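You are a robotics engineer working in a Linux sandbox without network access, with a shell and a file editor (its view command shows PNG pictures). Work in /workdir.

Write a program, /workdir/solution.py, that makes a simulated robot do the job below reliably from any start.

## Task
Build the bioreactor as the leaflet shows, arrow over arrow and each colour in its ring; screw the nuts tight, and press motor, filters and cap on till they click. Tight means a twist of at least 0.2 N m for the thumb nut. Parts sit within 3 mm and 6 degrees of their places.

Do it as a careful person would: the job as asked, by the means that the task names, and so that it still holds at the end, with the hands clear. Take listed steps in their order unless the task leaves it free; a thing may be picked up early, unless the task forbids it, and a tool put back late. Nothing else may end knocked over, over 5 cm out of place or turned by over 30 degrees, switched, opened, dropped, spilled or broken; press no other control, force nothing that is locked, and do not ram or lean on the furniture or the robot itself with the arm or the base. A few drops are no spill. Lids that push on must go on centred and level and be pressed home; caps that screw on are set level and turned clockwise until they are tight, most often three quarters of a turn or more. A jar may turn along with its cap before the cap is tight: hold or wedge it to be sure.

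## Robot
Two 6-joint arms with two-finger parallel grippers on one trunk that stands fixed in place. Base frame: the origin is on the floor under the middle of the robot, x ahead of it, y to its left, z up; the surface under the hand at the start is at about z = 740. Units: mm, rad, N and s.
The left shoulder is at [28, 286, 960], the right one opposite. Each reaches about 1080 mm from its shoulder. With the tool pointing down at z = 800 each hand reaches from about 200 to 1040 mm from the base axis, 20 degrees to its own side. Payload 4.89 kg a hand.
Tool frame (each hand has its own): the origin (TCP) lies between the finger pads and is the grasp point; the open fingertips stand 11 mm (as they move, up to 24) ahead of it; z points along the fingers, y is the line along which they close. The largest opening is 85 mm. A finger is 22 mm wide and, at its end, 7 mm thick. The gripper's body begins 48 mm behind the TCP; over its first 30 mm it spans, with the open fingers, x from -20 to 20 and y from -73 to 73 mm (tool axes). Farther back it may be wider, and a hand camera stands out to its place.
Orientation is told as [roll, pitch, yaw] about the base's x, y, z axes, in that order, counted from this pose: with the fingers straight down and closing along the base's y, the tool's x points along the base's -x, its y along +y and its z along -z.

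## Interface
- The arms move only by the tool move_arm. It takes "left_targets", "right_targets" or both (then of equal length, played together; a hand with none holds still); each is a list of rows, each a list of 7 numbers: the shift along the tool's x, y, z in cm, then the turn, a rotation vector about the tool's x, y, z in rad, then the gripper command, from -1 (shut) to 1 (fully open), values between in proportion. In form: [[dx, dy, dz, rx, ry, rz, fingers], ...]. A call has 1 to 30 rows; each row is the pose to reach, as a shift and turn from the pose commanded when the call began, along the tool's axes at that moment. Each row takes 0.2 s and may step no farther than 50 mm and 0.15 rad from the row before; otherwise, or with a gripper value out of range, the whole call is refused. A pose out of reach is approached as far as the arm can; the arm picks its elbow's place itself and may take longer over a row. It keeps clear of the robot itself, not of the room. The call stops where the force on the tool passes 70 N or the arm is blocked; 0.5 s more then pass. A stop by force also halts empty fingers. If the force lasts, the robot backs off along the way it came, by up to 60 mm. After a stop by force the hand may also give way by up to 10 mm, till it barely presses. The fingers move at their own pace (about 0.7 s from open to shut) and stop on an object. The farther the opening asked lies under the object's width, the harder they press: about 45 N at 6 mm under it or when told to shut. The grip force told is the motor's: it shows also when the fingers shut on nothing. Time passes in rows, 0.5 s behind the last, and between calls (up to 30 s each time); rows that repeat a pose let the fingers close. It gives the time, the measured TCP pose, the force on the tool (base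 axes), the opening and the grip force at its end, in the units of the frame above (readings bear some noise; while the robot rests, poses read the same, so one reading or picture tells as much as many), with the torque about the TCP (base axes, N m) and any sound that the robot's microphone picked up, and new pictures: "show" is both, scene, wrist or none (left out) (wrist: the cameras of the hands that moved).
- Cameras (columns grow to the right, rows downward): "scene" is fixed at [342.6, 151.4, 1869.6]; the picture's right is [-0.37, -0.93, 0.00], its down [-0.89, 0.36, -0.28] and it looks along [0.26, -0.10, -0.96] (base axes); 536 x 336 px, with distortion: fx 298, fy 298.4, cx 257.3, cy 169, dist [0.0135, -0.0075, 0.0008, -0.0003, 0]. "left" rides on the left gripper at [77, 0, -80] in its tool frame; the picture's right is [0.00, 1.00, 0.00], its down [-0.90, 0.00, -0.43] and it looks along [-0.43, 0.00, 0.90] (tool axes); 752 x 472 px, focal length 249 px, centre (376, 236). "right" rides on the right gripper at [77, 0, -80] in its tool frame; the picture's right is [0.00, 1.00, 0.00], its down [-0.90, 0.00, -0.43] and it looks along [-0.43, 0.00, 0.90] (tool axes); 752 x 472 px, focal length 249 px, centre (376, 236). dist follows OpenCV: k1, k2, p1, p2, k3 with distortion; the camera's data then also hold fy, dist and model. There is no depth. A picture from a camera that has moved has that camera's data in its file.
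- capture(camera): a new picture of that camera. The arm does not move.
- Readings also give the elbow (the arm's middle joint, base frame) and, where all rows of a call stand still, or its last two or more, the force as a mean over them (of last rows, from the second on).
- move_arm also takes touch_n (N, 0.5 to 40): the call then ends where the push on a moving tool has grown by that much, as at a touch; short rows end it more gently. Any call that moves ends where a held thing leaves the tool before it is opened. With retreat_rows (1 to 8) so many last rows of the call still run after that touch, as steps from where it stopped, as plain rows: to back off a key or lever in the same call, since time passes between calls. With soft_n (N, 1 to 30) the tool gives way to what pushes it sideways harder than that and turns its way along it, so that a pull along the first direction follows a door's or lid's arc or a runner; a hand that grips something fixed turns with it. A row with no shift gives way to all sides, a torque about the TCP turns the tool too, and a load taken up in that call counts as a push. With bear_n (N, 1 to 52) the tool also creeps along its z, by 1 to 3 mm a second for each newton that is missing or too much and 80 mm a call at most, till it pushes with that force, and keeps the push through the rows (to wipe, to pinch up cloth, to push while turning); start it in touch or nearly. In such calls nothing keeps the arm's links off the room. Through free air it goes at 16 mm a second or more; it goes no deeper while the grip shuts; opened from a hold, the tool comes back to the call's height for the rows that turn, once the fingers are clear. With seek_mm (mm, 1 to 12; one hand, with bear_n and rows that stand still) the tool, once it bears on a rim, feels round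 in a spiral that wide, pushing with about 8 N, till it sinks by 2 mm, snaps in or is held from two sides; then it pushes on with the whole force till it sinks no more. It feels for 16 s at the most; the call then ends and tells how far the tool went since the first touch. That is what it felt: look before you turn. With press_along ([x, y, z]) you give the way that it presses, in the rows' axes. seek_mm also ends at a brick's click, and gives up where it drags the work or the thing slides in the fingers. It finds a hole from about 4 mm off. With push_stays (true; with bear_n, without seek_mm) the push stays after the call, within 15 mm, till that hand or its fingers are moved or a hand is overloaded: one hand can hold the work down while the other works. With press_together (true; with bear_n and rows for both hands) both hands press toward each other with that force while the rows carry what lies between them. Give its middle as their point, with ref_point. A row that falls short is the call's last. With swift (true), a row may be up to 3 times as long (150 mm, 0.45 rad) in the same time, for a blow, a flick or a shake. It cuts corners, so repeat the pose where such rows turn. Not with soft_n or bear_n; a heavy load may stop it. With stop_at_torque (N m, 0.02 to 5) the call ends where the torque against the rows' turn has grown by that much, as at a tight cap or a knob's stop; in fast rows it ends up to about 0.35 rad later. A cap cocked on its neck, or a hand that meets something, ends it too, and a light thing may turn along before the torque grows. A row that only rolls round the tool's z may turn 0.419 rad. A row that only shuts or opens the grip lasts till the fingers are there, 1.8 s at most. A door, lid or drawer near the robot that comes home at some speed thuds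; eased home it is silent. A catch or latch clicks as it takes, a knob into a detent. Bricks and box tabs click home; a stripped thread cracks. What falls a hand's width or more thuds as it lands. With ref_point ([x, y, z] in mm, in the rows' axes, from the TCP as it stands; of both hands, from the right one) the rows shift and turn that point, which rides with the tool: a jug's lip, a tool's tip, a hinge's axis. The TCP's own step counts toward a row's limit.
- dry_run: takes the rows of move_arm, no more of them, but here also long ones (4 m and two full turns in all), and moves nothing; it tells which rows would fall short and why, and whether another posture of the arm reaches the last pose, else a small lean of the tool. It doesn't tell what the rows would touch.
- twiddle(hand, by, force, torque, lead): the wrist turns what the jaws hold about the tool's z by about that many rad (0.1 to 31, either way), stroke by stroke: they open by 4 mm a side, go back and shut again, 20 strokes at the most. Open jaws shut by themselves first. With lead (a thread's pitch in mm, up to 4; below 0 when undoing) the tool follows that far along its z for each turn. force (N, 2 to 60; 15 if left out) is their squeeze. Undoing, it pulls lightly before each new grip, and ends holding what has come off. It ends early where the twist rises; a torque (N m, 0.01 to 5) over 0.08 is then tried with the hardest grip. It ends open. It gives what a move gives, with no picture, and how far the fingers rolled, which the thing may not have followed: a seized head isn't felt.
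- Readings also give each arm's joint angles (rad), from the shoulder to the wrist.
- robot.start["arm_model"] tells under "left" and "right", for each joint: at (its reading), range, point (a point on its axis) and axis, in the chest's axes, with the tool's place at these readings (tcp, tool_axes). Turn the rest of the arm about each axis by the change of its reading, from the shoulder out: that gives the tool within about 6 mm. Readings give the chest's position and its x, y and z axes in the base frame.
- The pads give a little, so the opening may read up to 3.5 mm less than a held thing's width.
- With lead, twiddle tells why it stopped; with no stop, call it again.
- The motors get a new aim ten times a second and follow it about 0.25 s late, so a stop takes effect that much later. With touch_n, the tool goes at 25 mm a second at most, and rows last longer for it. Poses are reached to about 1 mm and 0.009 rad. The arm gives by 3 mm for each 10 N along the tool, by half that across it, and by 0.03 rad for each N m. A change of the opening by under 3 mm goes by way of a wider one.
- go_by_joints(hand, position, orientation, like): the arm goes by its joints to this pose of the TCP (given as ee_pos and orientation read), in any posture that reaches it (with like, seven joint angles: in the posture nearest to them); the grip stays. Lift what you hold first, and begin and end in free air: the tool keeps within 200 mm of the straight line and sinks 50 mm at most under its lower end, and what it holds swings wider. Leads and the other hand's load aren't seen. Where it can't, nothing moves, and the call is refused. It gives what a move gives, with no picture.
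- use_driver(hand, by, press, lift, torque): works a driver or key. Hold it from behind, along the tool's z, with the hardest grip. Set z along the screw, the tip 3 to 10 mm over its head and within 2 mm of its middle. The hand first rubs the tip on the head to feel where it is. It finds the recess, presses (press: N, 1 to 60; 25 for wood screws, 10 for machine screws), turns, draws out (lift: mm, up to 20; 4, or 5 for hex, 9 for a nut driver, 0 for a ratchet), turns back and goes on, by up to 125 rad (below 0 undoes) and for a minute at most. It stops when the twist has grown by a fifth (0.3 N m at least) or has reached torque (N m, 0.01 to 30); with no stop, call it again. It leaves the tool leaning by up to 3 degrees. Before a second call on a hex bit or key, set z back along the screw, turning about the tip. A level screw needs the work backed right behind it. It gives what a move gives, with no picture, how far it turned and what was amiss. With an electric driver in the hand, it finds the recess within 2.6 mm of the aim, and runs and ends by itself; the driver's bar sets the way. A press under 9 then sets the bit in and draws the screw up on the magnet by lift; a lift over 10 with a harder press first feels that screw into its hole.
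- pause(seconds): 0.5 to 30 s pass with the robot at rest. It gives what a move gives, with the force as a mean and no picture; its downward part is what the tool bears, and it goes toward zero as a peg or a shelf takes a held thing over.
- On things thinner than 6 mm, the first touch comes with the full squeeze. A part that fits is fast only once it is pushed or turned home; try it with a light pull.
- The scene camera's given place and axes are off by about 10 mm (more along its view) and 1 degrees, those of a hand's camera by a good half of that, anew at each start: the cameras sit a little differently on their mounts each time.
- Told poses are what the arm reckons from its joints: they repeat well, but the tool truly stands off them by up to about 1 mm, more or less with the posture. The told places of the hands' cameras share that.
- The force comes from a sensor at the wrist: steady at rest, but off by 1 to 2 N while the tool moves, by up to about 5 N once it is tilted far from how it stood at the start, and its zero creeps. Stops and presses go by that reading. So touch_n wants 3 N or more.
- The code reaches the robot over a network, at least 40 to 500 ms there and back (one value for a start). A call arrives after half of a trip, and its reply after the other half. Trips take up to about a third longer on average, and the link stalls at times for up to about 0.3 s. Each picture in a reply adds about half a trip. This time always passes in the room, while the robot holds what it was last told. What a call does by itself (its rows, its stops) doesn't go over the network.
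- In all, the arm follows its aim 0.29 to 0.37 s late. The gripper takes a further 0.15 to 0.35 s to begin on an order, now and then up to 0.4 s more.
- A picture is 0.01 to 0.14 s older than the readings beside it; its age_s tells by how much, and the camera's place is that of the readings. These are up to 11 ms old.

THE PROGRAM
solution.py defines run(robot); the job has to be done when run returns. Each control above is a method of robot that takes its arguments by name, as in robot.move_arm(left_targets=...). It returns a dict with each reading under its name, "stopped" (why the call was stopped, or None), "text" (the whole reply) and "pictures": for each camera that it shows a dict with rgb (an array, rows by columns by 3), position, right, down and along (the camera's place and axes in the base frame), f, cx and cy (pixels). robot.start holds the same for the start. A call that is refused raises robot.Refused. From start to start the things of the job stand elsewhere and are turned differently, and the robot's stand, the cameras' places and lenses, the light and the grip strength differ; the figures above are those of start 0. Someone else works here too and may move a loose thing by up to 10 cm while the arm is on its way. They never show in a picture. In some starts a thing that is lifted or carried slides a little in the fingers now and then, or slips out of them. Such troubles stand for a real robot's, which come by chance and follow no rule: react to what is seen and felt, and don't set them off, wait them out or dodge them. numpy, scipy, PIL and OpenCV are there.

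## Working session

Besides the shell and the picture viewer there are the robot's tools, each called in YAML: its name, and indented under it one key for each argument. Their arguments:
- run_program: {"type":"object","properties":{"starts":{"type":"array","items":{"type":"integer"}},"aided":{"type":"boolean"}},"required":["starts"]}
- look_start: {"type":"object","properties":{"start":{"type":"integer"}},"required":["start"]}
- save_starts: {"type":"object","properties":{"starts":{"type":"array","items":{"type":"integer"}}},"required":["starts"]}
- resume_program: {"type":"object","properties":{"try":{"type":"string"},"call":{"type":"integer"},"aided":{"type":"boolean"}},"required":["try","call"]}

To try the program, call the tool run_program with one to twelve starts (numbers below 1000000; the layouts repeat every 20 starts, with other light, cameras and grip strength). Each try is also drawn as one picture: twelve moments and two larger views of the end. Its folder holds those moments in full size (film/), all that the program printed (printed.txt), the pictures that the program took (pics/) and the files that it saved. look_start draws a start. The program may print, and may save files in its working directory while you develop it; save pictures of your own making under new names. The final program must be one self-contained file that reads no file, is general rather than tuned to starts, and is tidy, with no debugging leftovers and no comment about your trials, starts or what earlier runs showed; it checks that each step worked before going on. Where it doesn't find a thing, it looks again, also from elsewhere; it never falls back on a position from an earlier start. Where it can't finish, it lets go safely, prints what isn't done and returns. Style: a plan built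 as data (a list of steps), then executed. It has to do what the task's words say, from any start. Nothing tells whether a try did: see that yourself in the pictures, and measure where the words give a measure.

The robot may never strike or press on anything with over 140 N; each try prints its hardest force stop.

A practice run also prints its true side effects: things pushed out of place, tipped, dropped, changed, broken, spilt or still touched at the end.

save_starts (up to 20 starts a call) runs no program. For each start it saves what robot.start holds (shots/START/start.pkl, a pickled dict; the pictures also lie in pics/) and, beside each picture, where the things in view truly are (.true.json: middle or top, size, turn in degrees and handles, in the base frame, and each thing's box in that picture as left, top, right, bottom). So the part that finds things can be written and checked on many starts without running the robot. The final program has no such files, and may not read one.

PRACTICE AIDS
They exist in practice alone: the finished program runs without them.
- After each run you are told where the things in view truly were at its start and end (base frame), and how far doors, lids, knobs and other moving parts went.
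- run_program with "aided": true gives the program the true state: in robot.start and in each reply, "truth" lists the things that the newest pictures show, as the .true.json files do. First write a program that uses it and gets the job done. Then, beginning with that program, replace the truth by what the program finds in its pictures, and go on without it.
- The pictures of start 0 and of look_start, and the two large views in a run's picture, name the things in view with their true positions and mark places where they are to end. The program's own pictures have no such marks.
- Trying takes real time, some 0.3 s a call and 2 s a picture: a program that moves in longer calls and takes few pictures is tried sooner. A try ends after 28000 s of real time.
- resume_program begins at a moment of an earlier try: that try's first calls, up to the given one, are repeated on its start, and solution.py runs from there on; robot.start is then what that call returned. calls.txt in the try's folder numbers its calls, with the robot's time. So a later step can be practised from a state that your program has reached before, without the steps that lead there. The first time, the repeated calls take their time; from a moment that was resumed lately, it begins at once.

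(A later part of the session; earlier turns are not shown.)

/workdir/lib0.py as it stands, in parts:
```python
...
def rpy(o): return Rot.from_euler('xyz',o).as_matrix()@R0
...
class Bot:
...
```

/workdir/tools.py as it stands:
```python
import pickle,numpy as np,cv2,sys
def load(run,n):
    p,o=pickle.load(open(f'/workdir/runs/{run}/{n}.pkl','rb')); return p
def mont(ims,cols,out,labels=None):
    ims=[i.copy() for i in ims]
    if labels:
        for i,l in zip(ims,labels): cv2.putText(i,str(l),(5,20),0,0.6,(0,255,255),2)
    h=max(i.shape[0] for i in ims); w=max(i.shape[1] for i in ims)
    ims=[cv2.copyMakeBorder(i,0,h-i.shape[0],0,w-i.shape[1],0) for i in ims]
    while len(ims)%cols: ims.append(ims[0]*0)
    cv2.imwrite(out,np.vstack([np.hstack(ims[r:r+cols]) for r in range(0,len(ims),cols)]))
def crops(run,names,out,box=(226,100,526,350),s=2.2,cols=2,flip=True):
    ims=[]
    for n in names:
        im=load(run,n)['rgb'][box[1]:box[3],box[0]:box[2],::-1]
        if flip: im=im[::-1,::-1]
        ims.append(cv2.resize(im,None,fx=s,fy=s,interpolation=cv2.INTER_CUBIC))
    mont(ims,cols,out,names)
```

View /workdir/tmp/a.png

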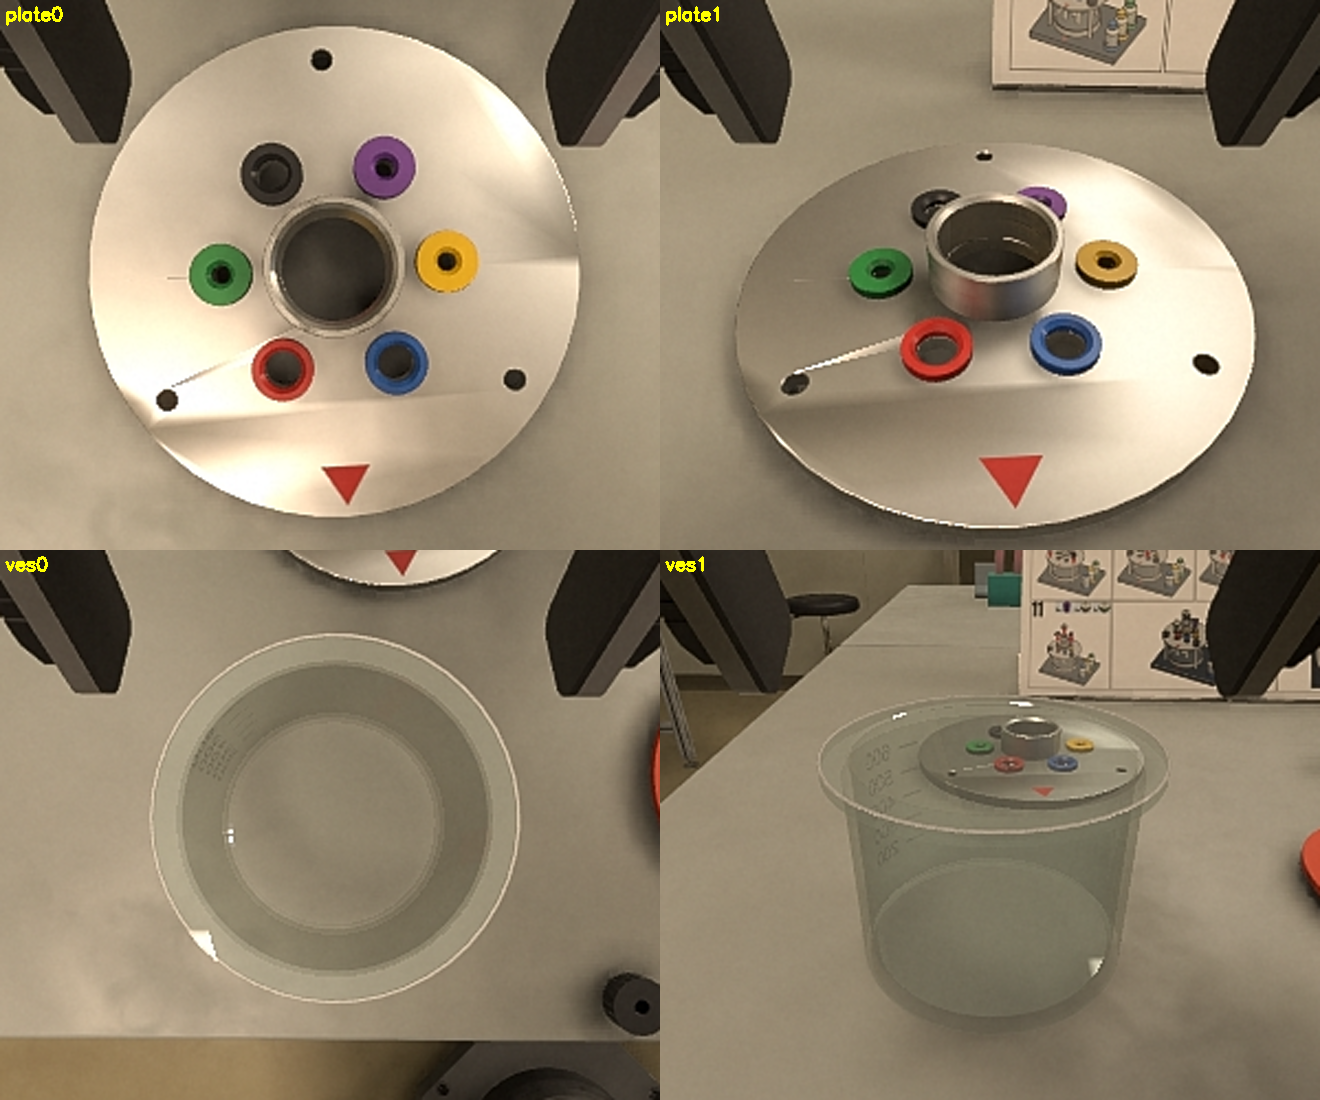

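View /workdir/tmp/b.png

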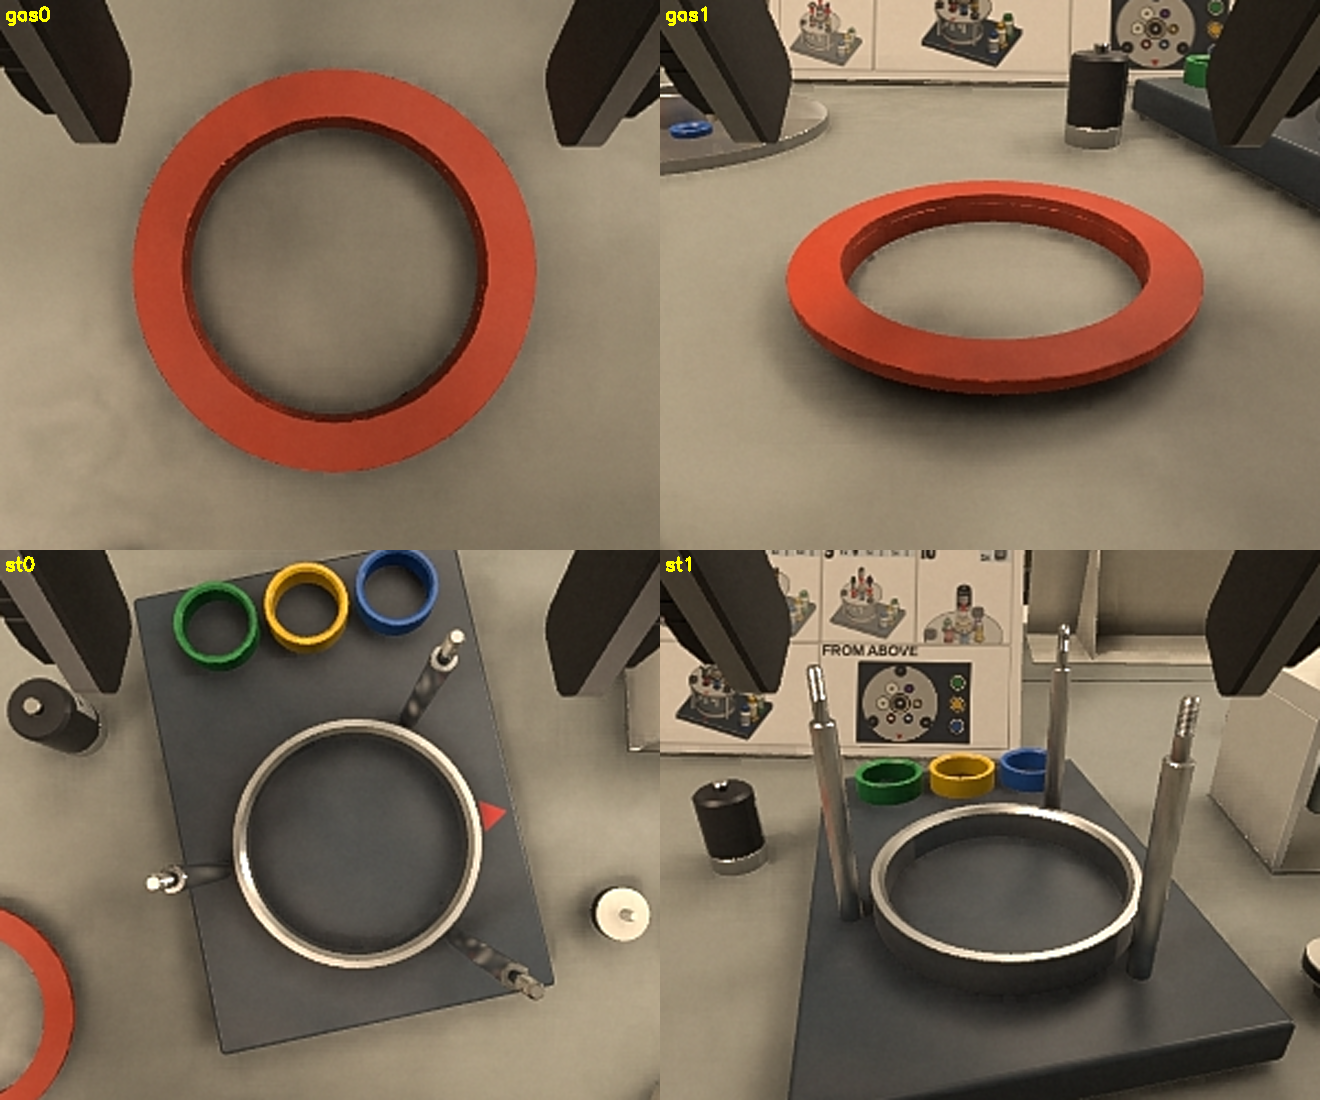

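View /workdir/tmp/c.png

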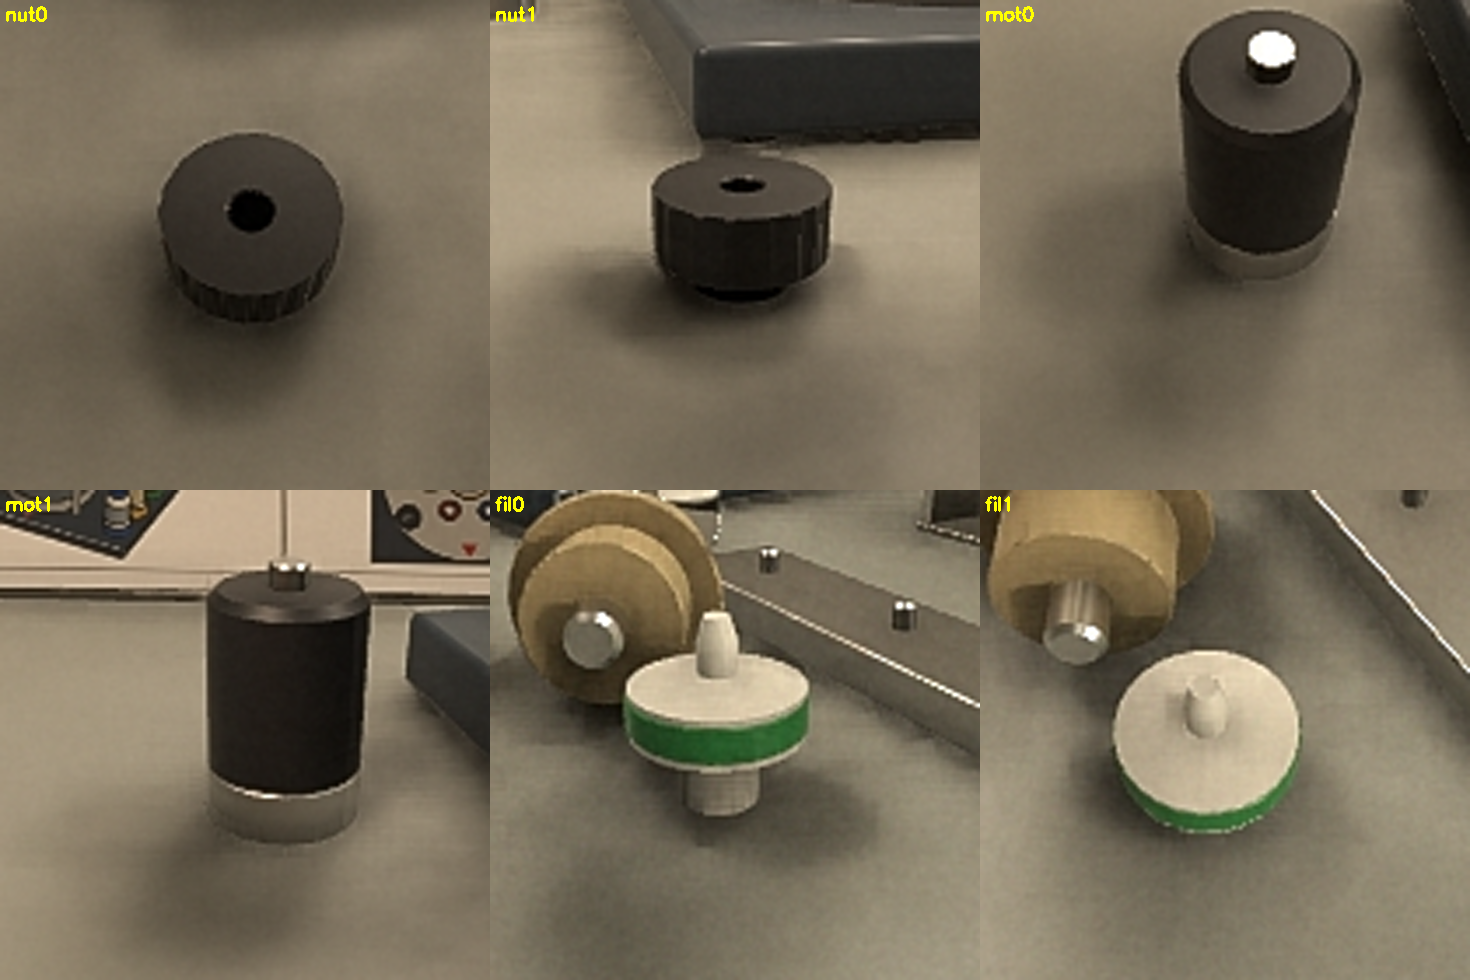

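View /workdir/tmp/d.png

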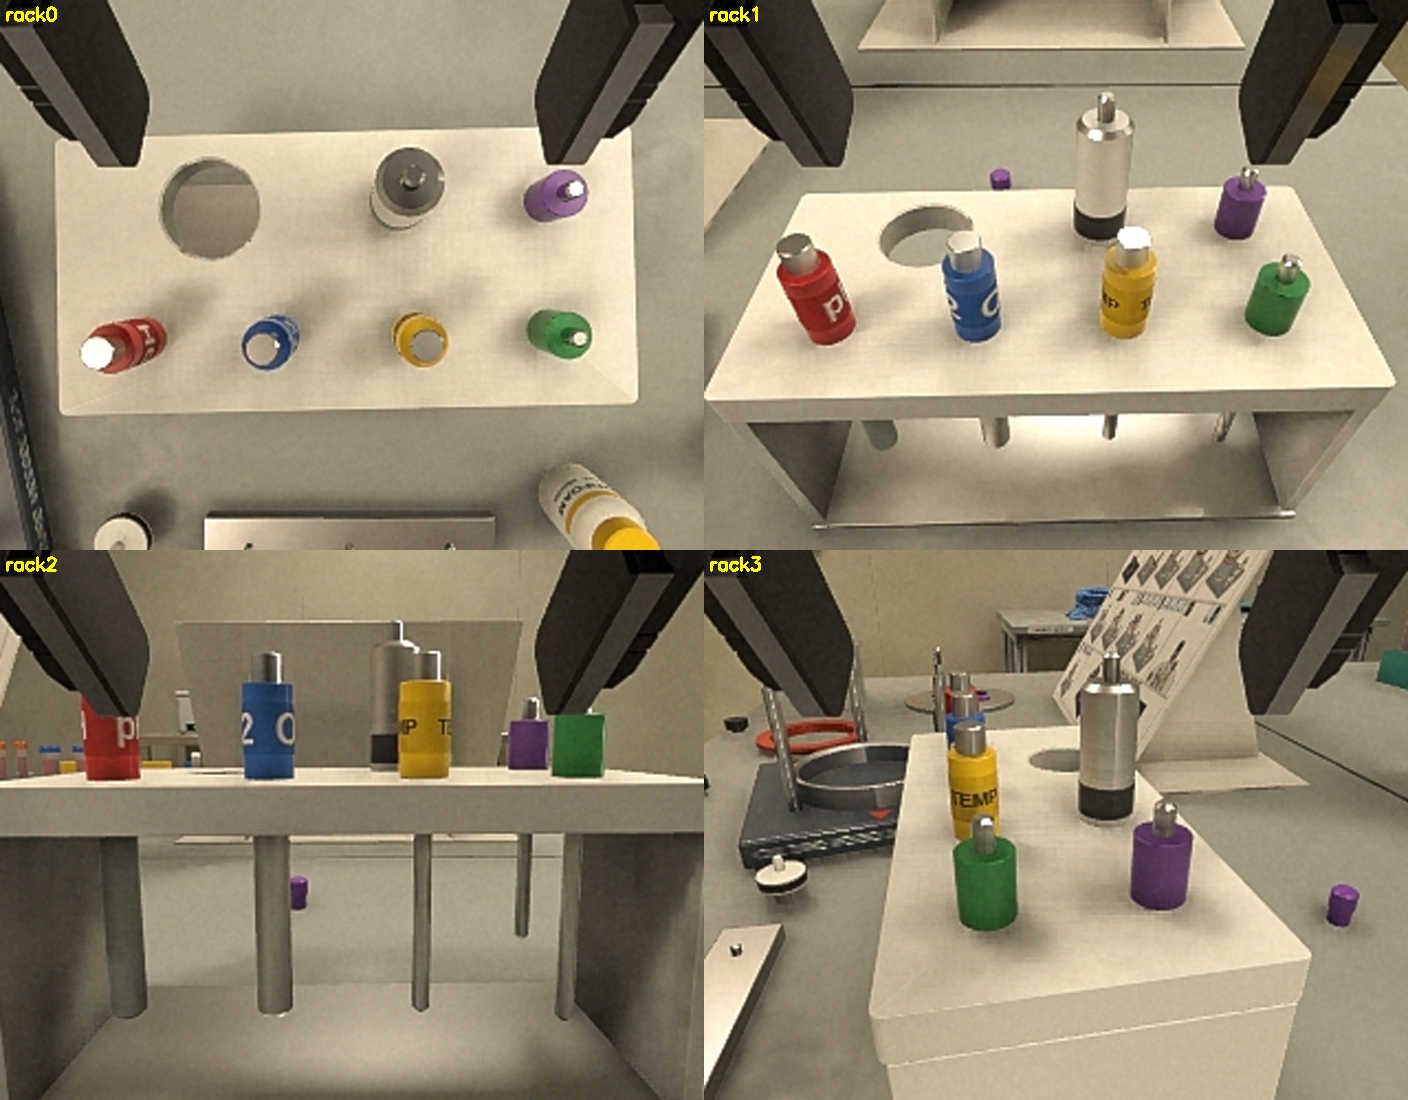

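View /workdir/tmp/e.png

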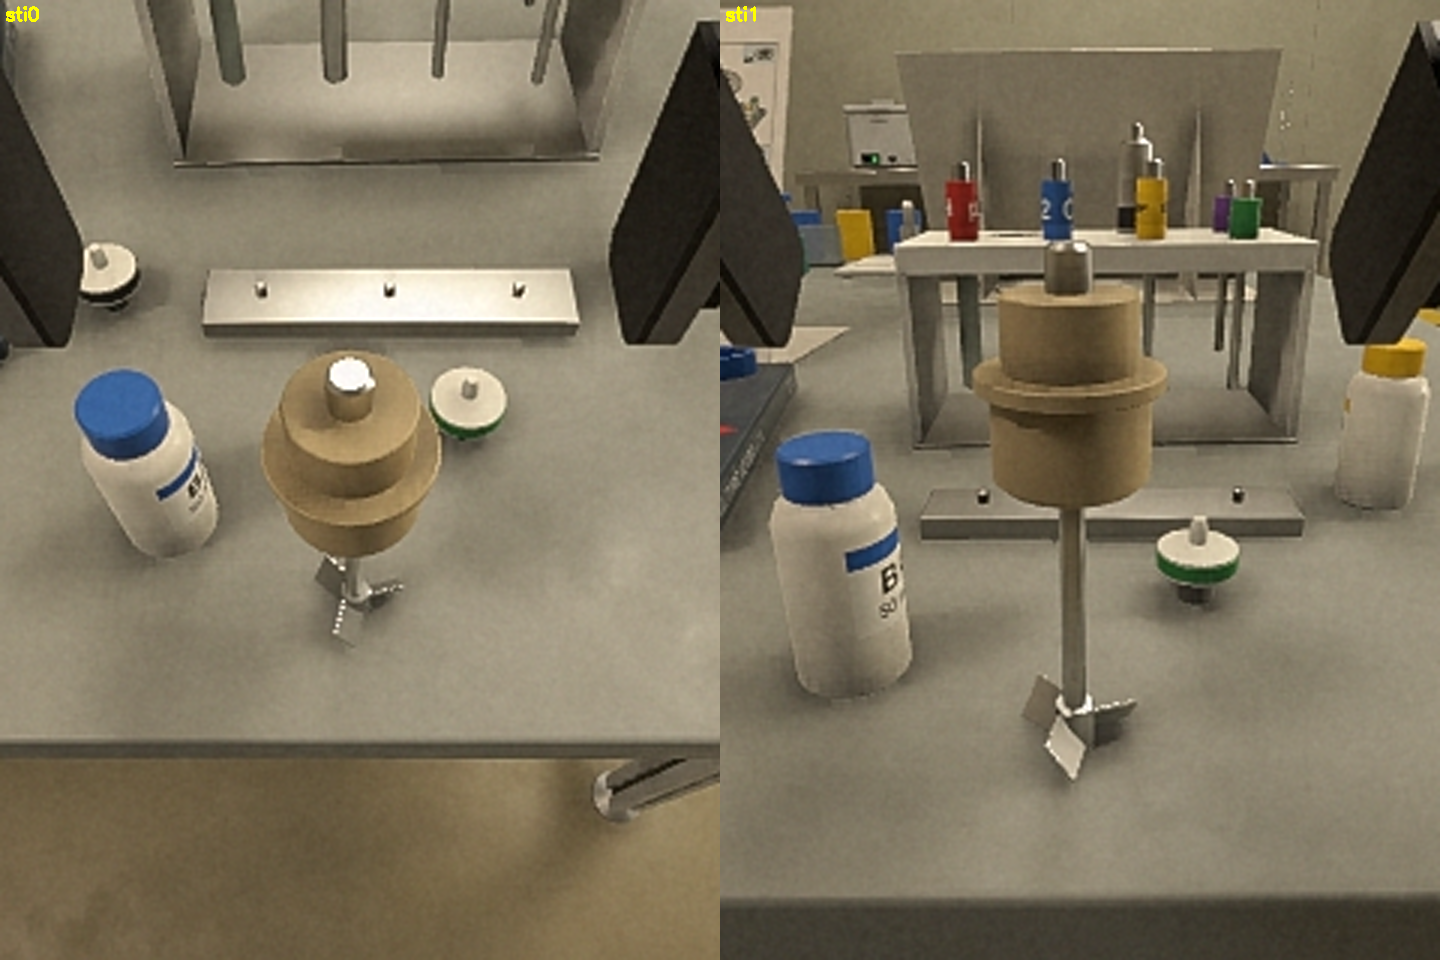

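```bash
cd /workdir; cat > tmp/ba.py <<'E'
import sys; sys.path.insert(0,'/workdir')
from tools import *
from scipy.spatial.transform import Rotation as Rot
from scipy.optimize import least_squares
def pose(p,m):
    R=np.array([p['right'],p['down'],p['along']]).T
    u,_,vt=np.linalg.svd(R); R=u@vt
    return p['position']+R@m[:3], R@Rot.from_rotvec(m[3:6]).as_matrix()
def rays(p,m,uv):
    c,R=pose(p,m); f=p['f']*(1+(m[6] if len(m)>6 else 0))
    d=np.c_[(uv[:,0]-p['cx'])/f,(uv[:,1]-p['cy'])/f,np.ones(len(uv))]@R.T
    return c,d/np.linalg.norm(d,axis=1)[:,None]
def ba(run,names):
    P=[load(run,n) for n in names]
    sift=cv2.SIFT_create(contrastThreshold=0.02,enable_precise_upscale=True)
    F=[]
    for p in P:
        g=cv2.cvtColor(p['rgb'],cv2.COLOR_RGB2GRAY)
        k,d=sift.detectAndCompute(g,None); F.append((np.array([x.pt for x in k]),d))
    M=[]
    for i in range(len(P)):
        for j in range(i):
            ms=cv2.BFMatcher().knnMatch(F[i][1],F[j][1],2)
            ms=[a for a,b in ms if a.distance<0.7*b.distance]
            if not ms: continue
            a=F[i][0][[m.queryIdx for m in ms]]; b=F[j][0][[m.trainIdx for m in ms]]
            k=np.linalg.norm(a-b,axis=1)>4
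            M.append((i,j,a[k],b[k]))
    def res(m):
        out=[]
        for i,j,a,b in M:
            c1,d1=rays(P[i],m,a); c2,d2=rays(P[j],m,b)
            t=c2-c1; t/=np.linalg.norm(t)
            n1=np.cross(t,d1); n2=np.cross(t,d2)
            out.append(np.sum(n1*d2,1)/np.sqrt(np.sum(n1**2,1)+np.sum(n2**2,1))*249)
        return np.concatenate(out)
    for nn in (6,7):
        m=np.zeros(nn)
        for fs in (3,1,0.3):
            r=least_squares(res,m,loss='cauchy',f_scale=fs,x_scale=[1,1,1,.003,.003,.003,.003][:nn]); m=r.x
        e=res(m); J=r.jac
        print(m.round(4),len(e),np.median(abs(e)),(abs(e)<0.5).mean(), np.sqrt(np.diag(np.linalg.inv(J.T@J))).round(4)*0.3)
        if nn==6: m6=m
    return m6
if __name__=='__main__':
    ml=ba('005_start0',[f'cl{k}' for k in range(7)]+[f'plate{k}' for k in range(4)]+['ves0','ves1','gas0','gas1','st0','st1','st2','mot0','mot1'])
    mr=ba('005_start0',[f'cr{k}' for k in range(7)]+[f'rack{k}' for k in range(4)]+['sti0','sti1'])
    pickle.dump((ml,mr),open('/workdir/tmp/m0.pkl','wb'))
E
time python3 tmp/ba.py
```

```text
[ 1.0831e+00 -2.9104e+00  5.9719e+00 -9.3000e-03  5.6000e-03 -7.1000e-03] 5586 6.26935977716052 0.3936627282491944 [0.05697 0.07509 0.07506 0.00018 0.00015 0.00018]
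[ 1.1090e+00 -2.9294e+00  5.9022e+00 -9.4000e-03  5.6000e-03 -7.1000e-03
  5.0000e-04] 5586 6.265993084677312 0.39348370927318294 [0.06042 0.07944 0.12771 0.00021 0.00015 0.00018 0.00048]
[-2.5536e+00  1.7530e+00 -2.7467e+00  7.6000e-03  5.5000e-03  1.9000e-03] 1245 32.33759487381141 0.1140562248995984 [0.25821 0.35034 0.47223 0.0009  0.00069 0.00123]
[ 1.95078209e+07 -1.13038023e+08 -1.12219037e+08 -8.01100000e-01
  2.15000000e-02  3.74200000e-01  1.10858843e+06] 1245 6.764499822550076e-05 1.0 [9.23916069e+09 1.81329177e+10 1.78020075e+10 2.04327900e+01
 5.93160000e+01 6.97351500e+01 8.06213044e+07]
real	2m57.652s
user	2m56.793s
sys	0m0.934s
```

```bash
cd /workdir; cat >> tools.py <<'E'
from scipy.spatial.transform import Rotation as Rot
def pose(p,m):
    R=np.array([p['right'],p['down'],p['along']]).T
    u,_,vt=np.linalg.svd(R); R=u@vt
    return p['position']+R@m[:3], R@Rot.from_rotvec(m[3:6]).as_matrix()
def proj(p,m,X):
    c,R=pose(p,m); q=(np.asarray(X,float)-c)@R
    return np.stack([p['cx']+p['f']*q[...,0]/q[...,2],p['cy']+p['f']*q[...,1]/q[...,2]],-1)
def plane(p,m,O,U,V,ur,vr,s,grid=5):
    u=np.arange(ur[0],ur[1],1/s); v=np.arange(vr[1],vr[0],-1/s)
    X=np.array(O,float)+u[None,:,None]*np.array(U)+v[:,None,None]*np.array(V)
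    uv=proj(p,m,X).astype(np.float32)
    im=cv2.remap(p['rgb'][:,:,::-1].copy(),uv[...,0],uv[...,1],cv2.INTER_CUBIC)
    im=(255*(im/255.)**0.75).astype(np.uint8)
    if grid:
        for a in range(int(np.ceil(ur[0]/grid))*grid,int(ur[1]),grid):
            x=int(round((a-ur[0])*s))
            for b in range(int(np.ceil(vr[0]/grid))*grid,int(vr[1]),grid):
                y=int(round((vr[1]-b)*s)); cv2.circle(im,(x,y),1,(255,255,0) if a and b else (0,0,255),-1)
            if a%(2*grid)==0: cv2.putText(im,str(a),(x-8,im.shape[0]-3),0,0.35,(0,255,255),1)
        for b in range(int(np.ceil(vr[0]/grid))*grid,int(vr[1]),grid):
            if b%(2*grid)==0: cv2.putText(im,str(b),(1,int(round((vr[1]-b)*s))+3),0,0.35,(0,255,255),1)
    return im
def side(p,m,xy,z0,ur,vr,s,grid=5):
    c,R=pose(p,m); d=np.array([xy[0]-c[0],xy[1]-c[1],0]); d/=np.linalg.norm(d)
    return plane(p,m,[xy[0],xy[1],z0],[d[1],-d[0],0],[0,0,1],ur,vr,s,grid)
def top(p,m,xy,z,yaw,ur,vr,s,grid=5):
    a=np.radians(yaw)
    return plane(p,m,[xy[0],xy[1],z],[np.cos(a),np.sin(a),0],[-np.sin(a),np.cos(a),0],ur,vr,s,grid)
def tri(obs):
    A=np.zeros((3,3)); b=np.zeros(3)
    for p,m,uv in obs:
        c,R=pose(p,m); d=R@np.array([(uv[0]-p['cx'])/p['f'],(uv[1]-p['cy'])/p['f'],1]); d/=np.linalg.norm(d)
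        M=np.eye(3)-np.outer(d,d); A+=M; b+=M@c
    X=np.linalg.solve(A,b)
    return X,[np.round(proj(p,m,X)-uv,1) for p,m,uv in obs]
ML=np.array([1.083,-2.91,5.97,-.0093,.0056,-.0071])
MR=np.array([-2.55,1.75,-2.75,.0076,.0055,.0019])
E
python3 -c "
from tools import *
r='005_start0'
mont([top(load(r,'st0'),ML,(707,-42),757,12,(-135,135),(-100,100),3.2,5),top(load(r,'st2'),ML,(707,-42),757,12,(-135,135),(-100,100),3.2,5)],2,'tmp/a.png')
"
```

```text
(no output)
```

View /workdir/tmp/a.png

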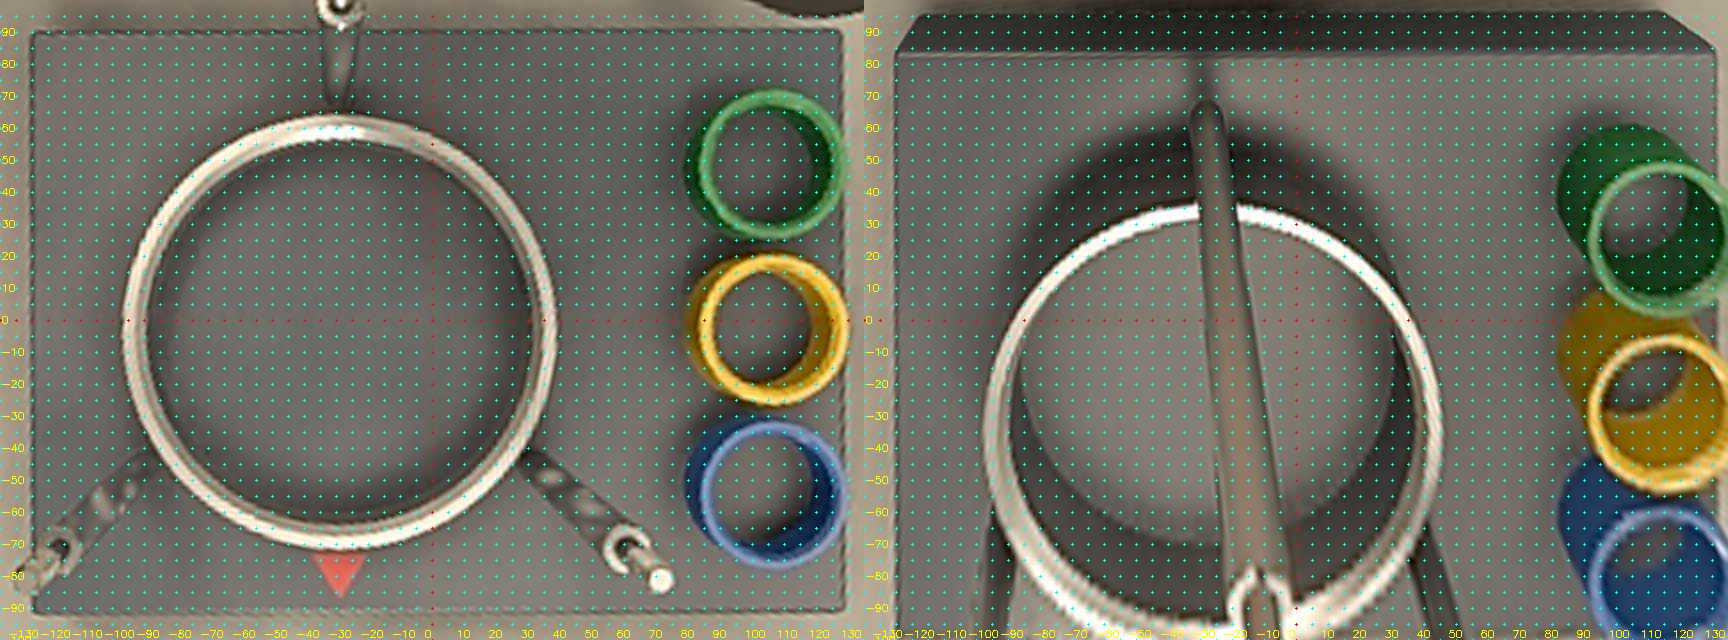

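```bash
cd /workdir; cat > tmp/a.py <<'E'
import sys; sys.path.insert(0,'/workdir')
from tools import *
r='005_start0'
def uv(box,s,x,y,ox=0,oy=0):  # flipped crop coords -> pixel
    return np.array([box[2]-1-((x-ox+0.5)/s-0.5),box[3]-1-((y-oy+0.5)/s-0.5)])
B=(306,166,446,306)
L=lambda n:load(r,n)
print('nut',tri([(L('nut0'),ML,uv(B,3.5,251,210)),(L('nut1'),ML,uv(B,3.5,742,185,490))]))
print('motor',tri([(L('mot0'),ML,uv(B,3.5,1272,48,980)),(L('mot1'),ML,uv(B,3.5,290,565,0,490))]))
print('filter',tri([(L('fil0'),MR,uv(B,3.5,716,614,490,490)),(L('fil1'),MR,uv(B,3.5,1205,688,980,490))]))
B=(226,110,526,360)
for a,b in (((153,883),(814,667)),((458,637),(1064,627)),((536,992),(1192,699))):
    print('stud',tri([(L('st0'),ML,uv(B,2.2,*a,0,550)),(L('st1'),ML,uv(B,2.2,*b,660,550))]))
for a,b in (((215,622),(889,769)),((306,604),(962,764))):
    print('ring',tri([(L('st0'),ML,uv(B,2.2,*a,0,550)),(L('st1'),ML,uv(B,2.2,*b,660,550))]))
for a,b in (((322,60),(984,156)),((167,399),(795,384)),((515,379),(1206,364)),((220,275),(881,269)),((447,261),(1108,261)),((283,371),(936,346)),((349,505),(1016,508))):
    print('plate',tri([(L('plate0'),ML,uv(B,2.2,*a,0,0)),(L('plate1'),ML,uv(B,2.2,*b,660,0))]))
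B=(256,80,496,400)
print('stir',tri([(L('sti0'),MR,uv(B,3,350,377)),(L('sti1'),MR,uv(B,3,1068,246,720))]))
print('bottle',tri([(L('sti0'),MR,uv(B,3,120,404)),(L('sti1'),MR,uv(B,3,826,446,720))]))
E
python3 tmp/a.py
```

```text
nut (array([509.44432673,   9.90780577, 756.17600585]), [array([-0.2, -0. ]), array([0.2, 0. ])])
motor (array([744.7480673 , 108.07278337, 792.84218627]), [array([0., 0.]), array([-0.,  0.])])
filter (array([ 572.16858366, -344.81562809,  772.03456281]), [array([-0.2, -0. ]), array([ 0.2, -0. ])])
stud (array([663.80708997,  19.90662694, 877.66031284]), [array([-0.6,  0.1]), array([0.5, 0.1])])
stud (array([745.61516811, -78.52327836, 876.87134107]), [array([0.3, 0. ]), array([-0.2,  0. ])])
stud (array([ 629.71586752, -103.14873221,  877.1908738 ]), [array([-0.2, -0.1]), array([ 0.2, -0.1])])
ring (array([790.84309326,  22.32674695, 780.77914113]), [array([-0.3,  0. ]), array([0.2, 0. ])])
ring (array([800.8461786 , -24.11917248, 780.13130877]), [array([-0.3,  0. ]), array([0.2, 0. ])])
plate (array([831.394099  , 356.03988644, 748.29382472]), [array([0.1, 0. ]), array([-0.1, -0. ])])
plate (array([715.33768964, 407.75705774, 747.59264457]), [array([-0.,  0.]), array([0., 0.])])
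plate (array([722.89134883, 290.20846188, 748.00451741]), [array([-0., -0.]), array([ 0., -0.])])
plate (array([757.34878078, 389.23908621, 752.08619093]), [array([-0.2,  0. ]), array([0.2, 0. ])])
plate (array([762.41976181, 313.5696809 , 751.48726388]), [array([-0.4, -0. ]), array([ 0.4, -0. ])])
plate (array([725.68172816, 368.3266007 , 751.98769933]), [array([ 0.2, -0. ]), array([-0.2, -0. ])])
plate (array([680.76498582, 346.24387771, 748.71696934]), [array([0.3, 0. ]), array([-0.4, -0. ])])
stir (array([ 497.38386598, -301.84191658,  867.31019134]), [array([ 0.3, -0. ]), array([-0.3,  0. ])])
bottle (array([ 530.14202621, -234.48993081,  812.86037932]), [array([-0.,  0.]), array([0., 0.])])
```

```bash
cd /workdir; cat > tmp/a.py <<'E'
import sys; sys.path.insert(0,'/workdir')
from tools import *
r='005_start0'
L=lambda n:load(r,n)
mont([side(L('nut1'),ML,(509.4,9.9),740,(-25,25),(-10,60),9),side(L('mot1'),ML,(744.7,108.1),740,(-25,25),(-10,60),9),side(L('fil0'),MR,(572.2,-344.8),740,(-25,25),(-10,60),9)],3,'tmp/a.png')
mont([side(L('sti1'),MR,(497.4,-301.8),740,(-30,30),(-10,135),6),side(L('sti1'),MR,(530.1,-234.5),740,(-30,30),(-10,135),6),side(L('st1'),ML,(629.7,-103.1),740,(-30,30),(0,145),6),side(L('rack3'),MR,(810,-334),830,(-30,30),(0,145),6)],4,'tmp/b.png')
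E
python3 tmp/a.py
```

```text
(no output)
```

View /workdir/tmp/a.png

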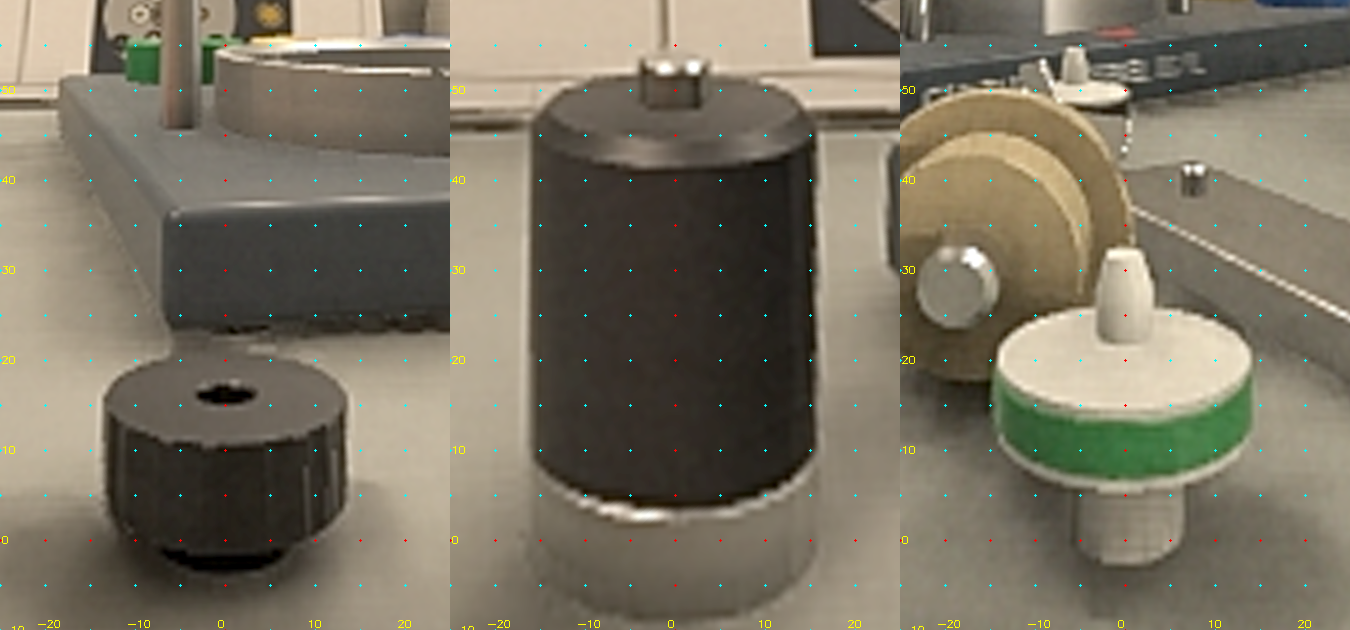

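View /workdir/tmp/b.png

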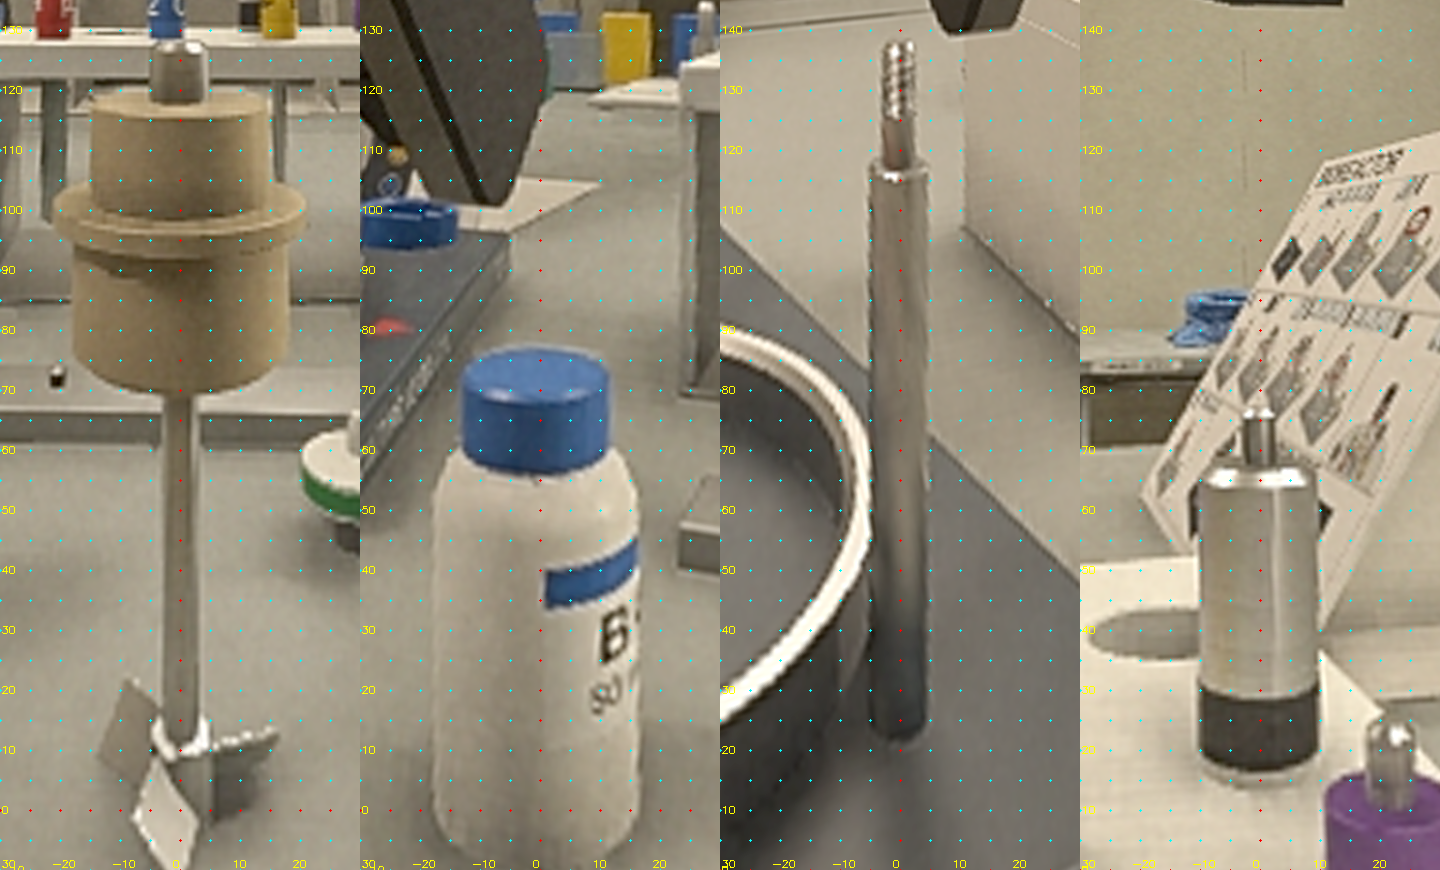

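```bash
cd /workdir; df -h . | tail -1; cat >> lib0.py <<'E'
def both(b,goals,**kw):
    D={}
    n=1
    for h,(p,R) in goals.items():
        d=b.R[h].T@(np.array(p,float)-b.p[h]); w=Rot.from_matrix(b.R[h].T@R).as_rotvec()
        n=int(max(n,np.ceil(np.linalg.norm(d)/45),np.ceil(np.linalg.norm(w)/0.145))); D[h]=(d,w)
    a={h+'_targets':[list(d*min(k,n)/n/10)+list(w*min(k,n)/n)+[b.g[h]] for k in range(1,n+3)] for h,(d,w) in D.items()}
    o=b.r.move_arm(**a,**kw)
    for h,(p,R) in goals.items():
        b.p[h]=np.array(p,float); b.R[h]=R
        e=np.array(o[h+'_ee_pos'])-p
        if o['stopped'] or np.linalg.norm(e)>3:
            print('STOP',h,o['stopped'],e,o['text']); b.p[h]=np.array(o[h+'_ee_pos']); b.R[h]=rpy(o[h+'_orientation'])
    return o
E
cat > ex.py <<'E'
def run(robot):
    b=Bot(robot)
    Y=lambda a:rpy([0,0,np.radians(a)])
    out=[]
    def keep(o):
        for h in ('left','right'):
            if h in o['pictures']: out.append((h,o['pictures'][h],{k:v for k,v in o.items() if k.startswith(h)}))
    keep(robot.start)
    for L,R in (((520,480,1040,10),(520,-170,1040,0)),
                ((760,420,1060,-20),(780,-190,1060,80)),
                (None,(850,-380,1030,150)),
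                ((770,170,1060,-90),(790,-430,1040,0)),
                ((520,150,1040,0),(520,-480,1040,-15)),
                ((600,300,1040,90),(620,-280,1040,-90))):
        g={h:(np.array(v[:3],float),Y(v[3])) for h,v in (('left',L),('right',R)) if v}
        keep(both(b,g,show='wrist'))
    pickle.dump(out,open('survey.pkl','wb'))
E
cat lib0.py ex.py > solution.py
```

```text
/dev/vda        252G  1.6G   80G   2% /
```

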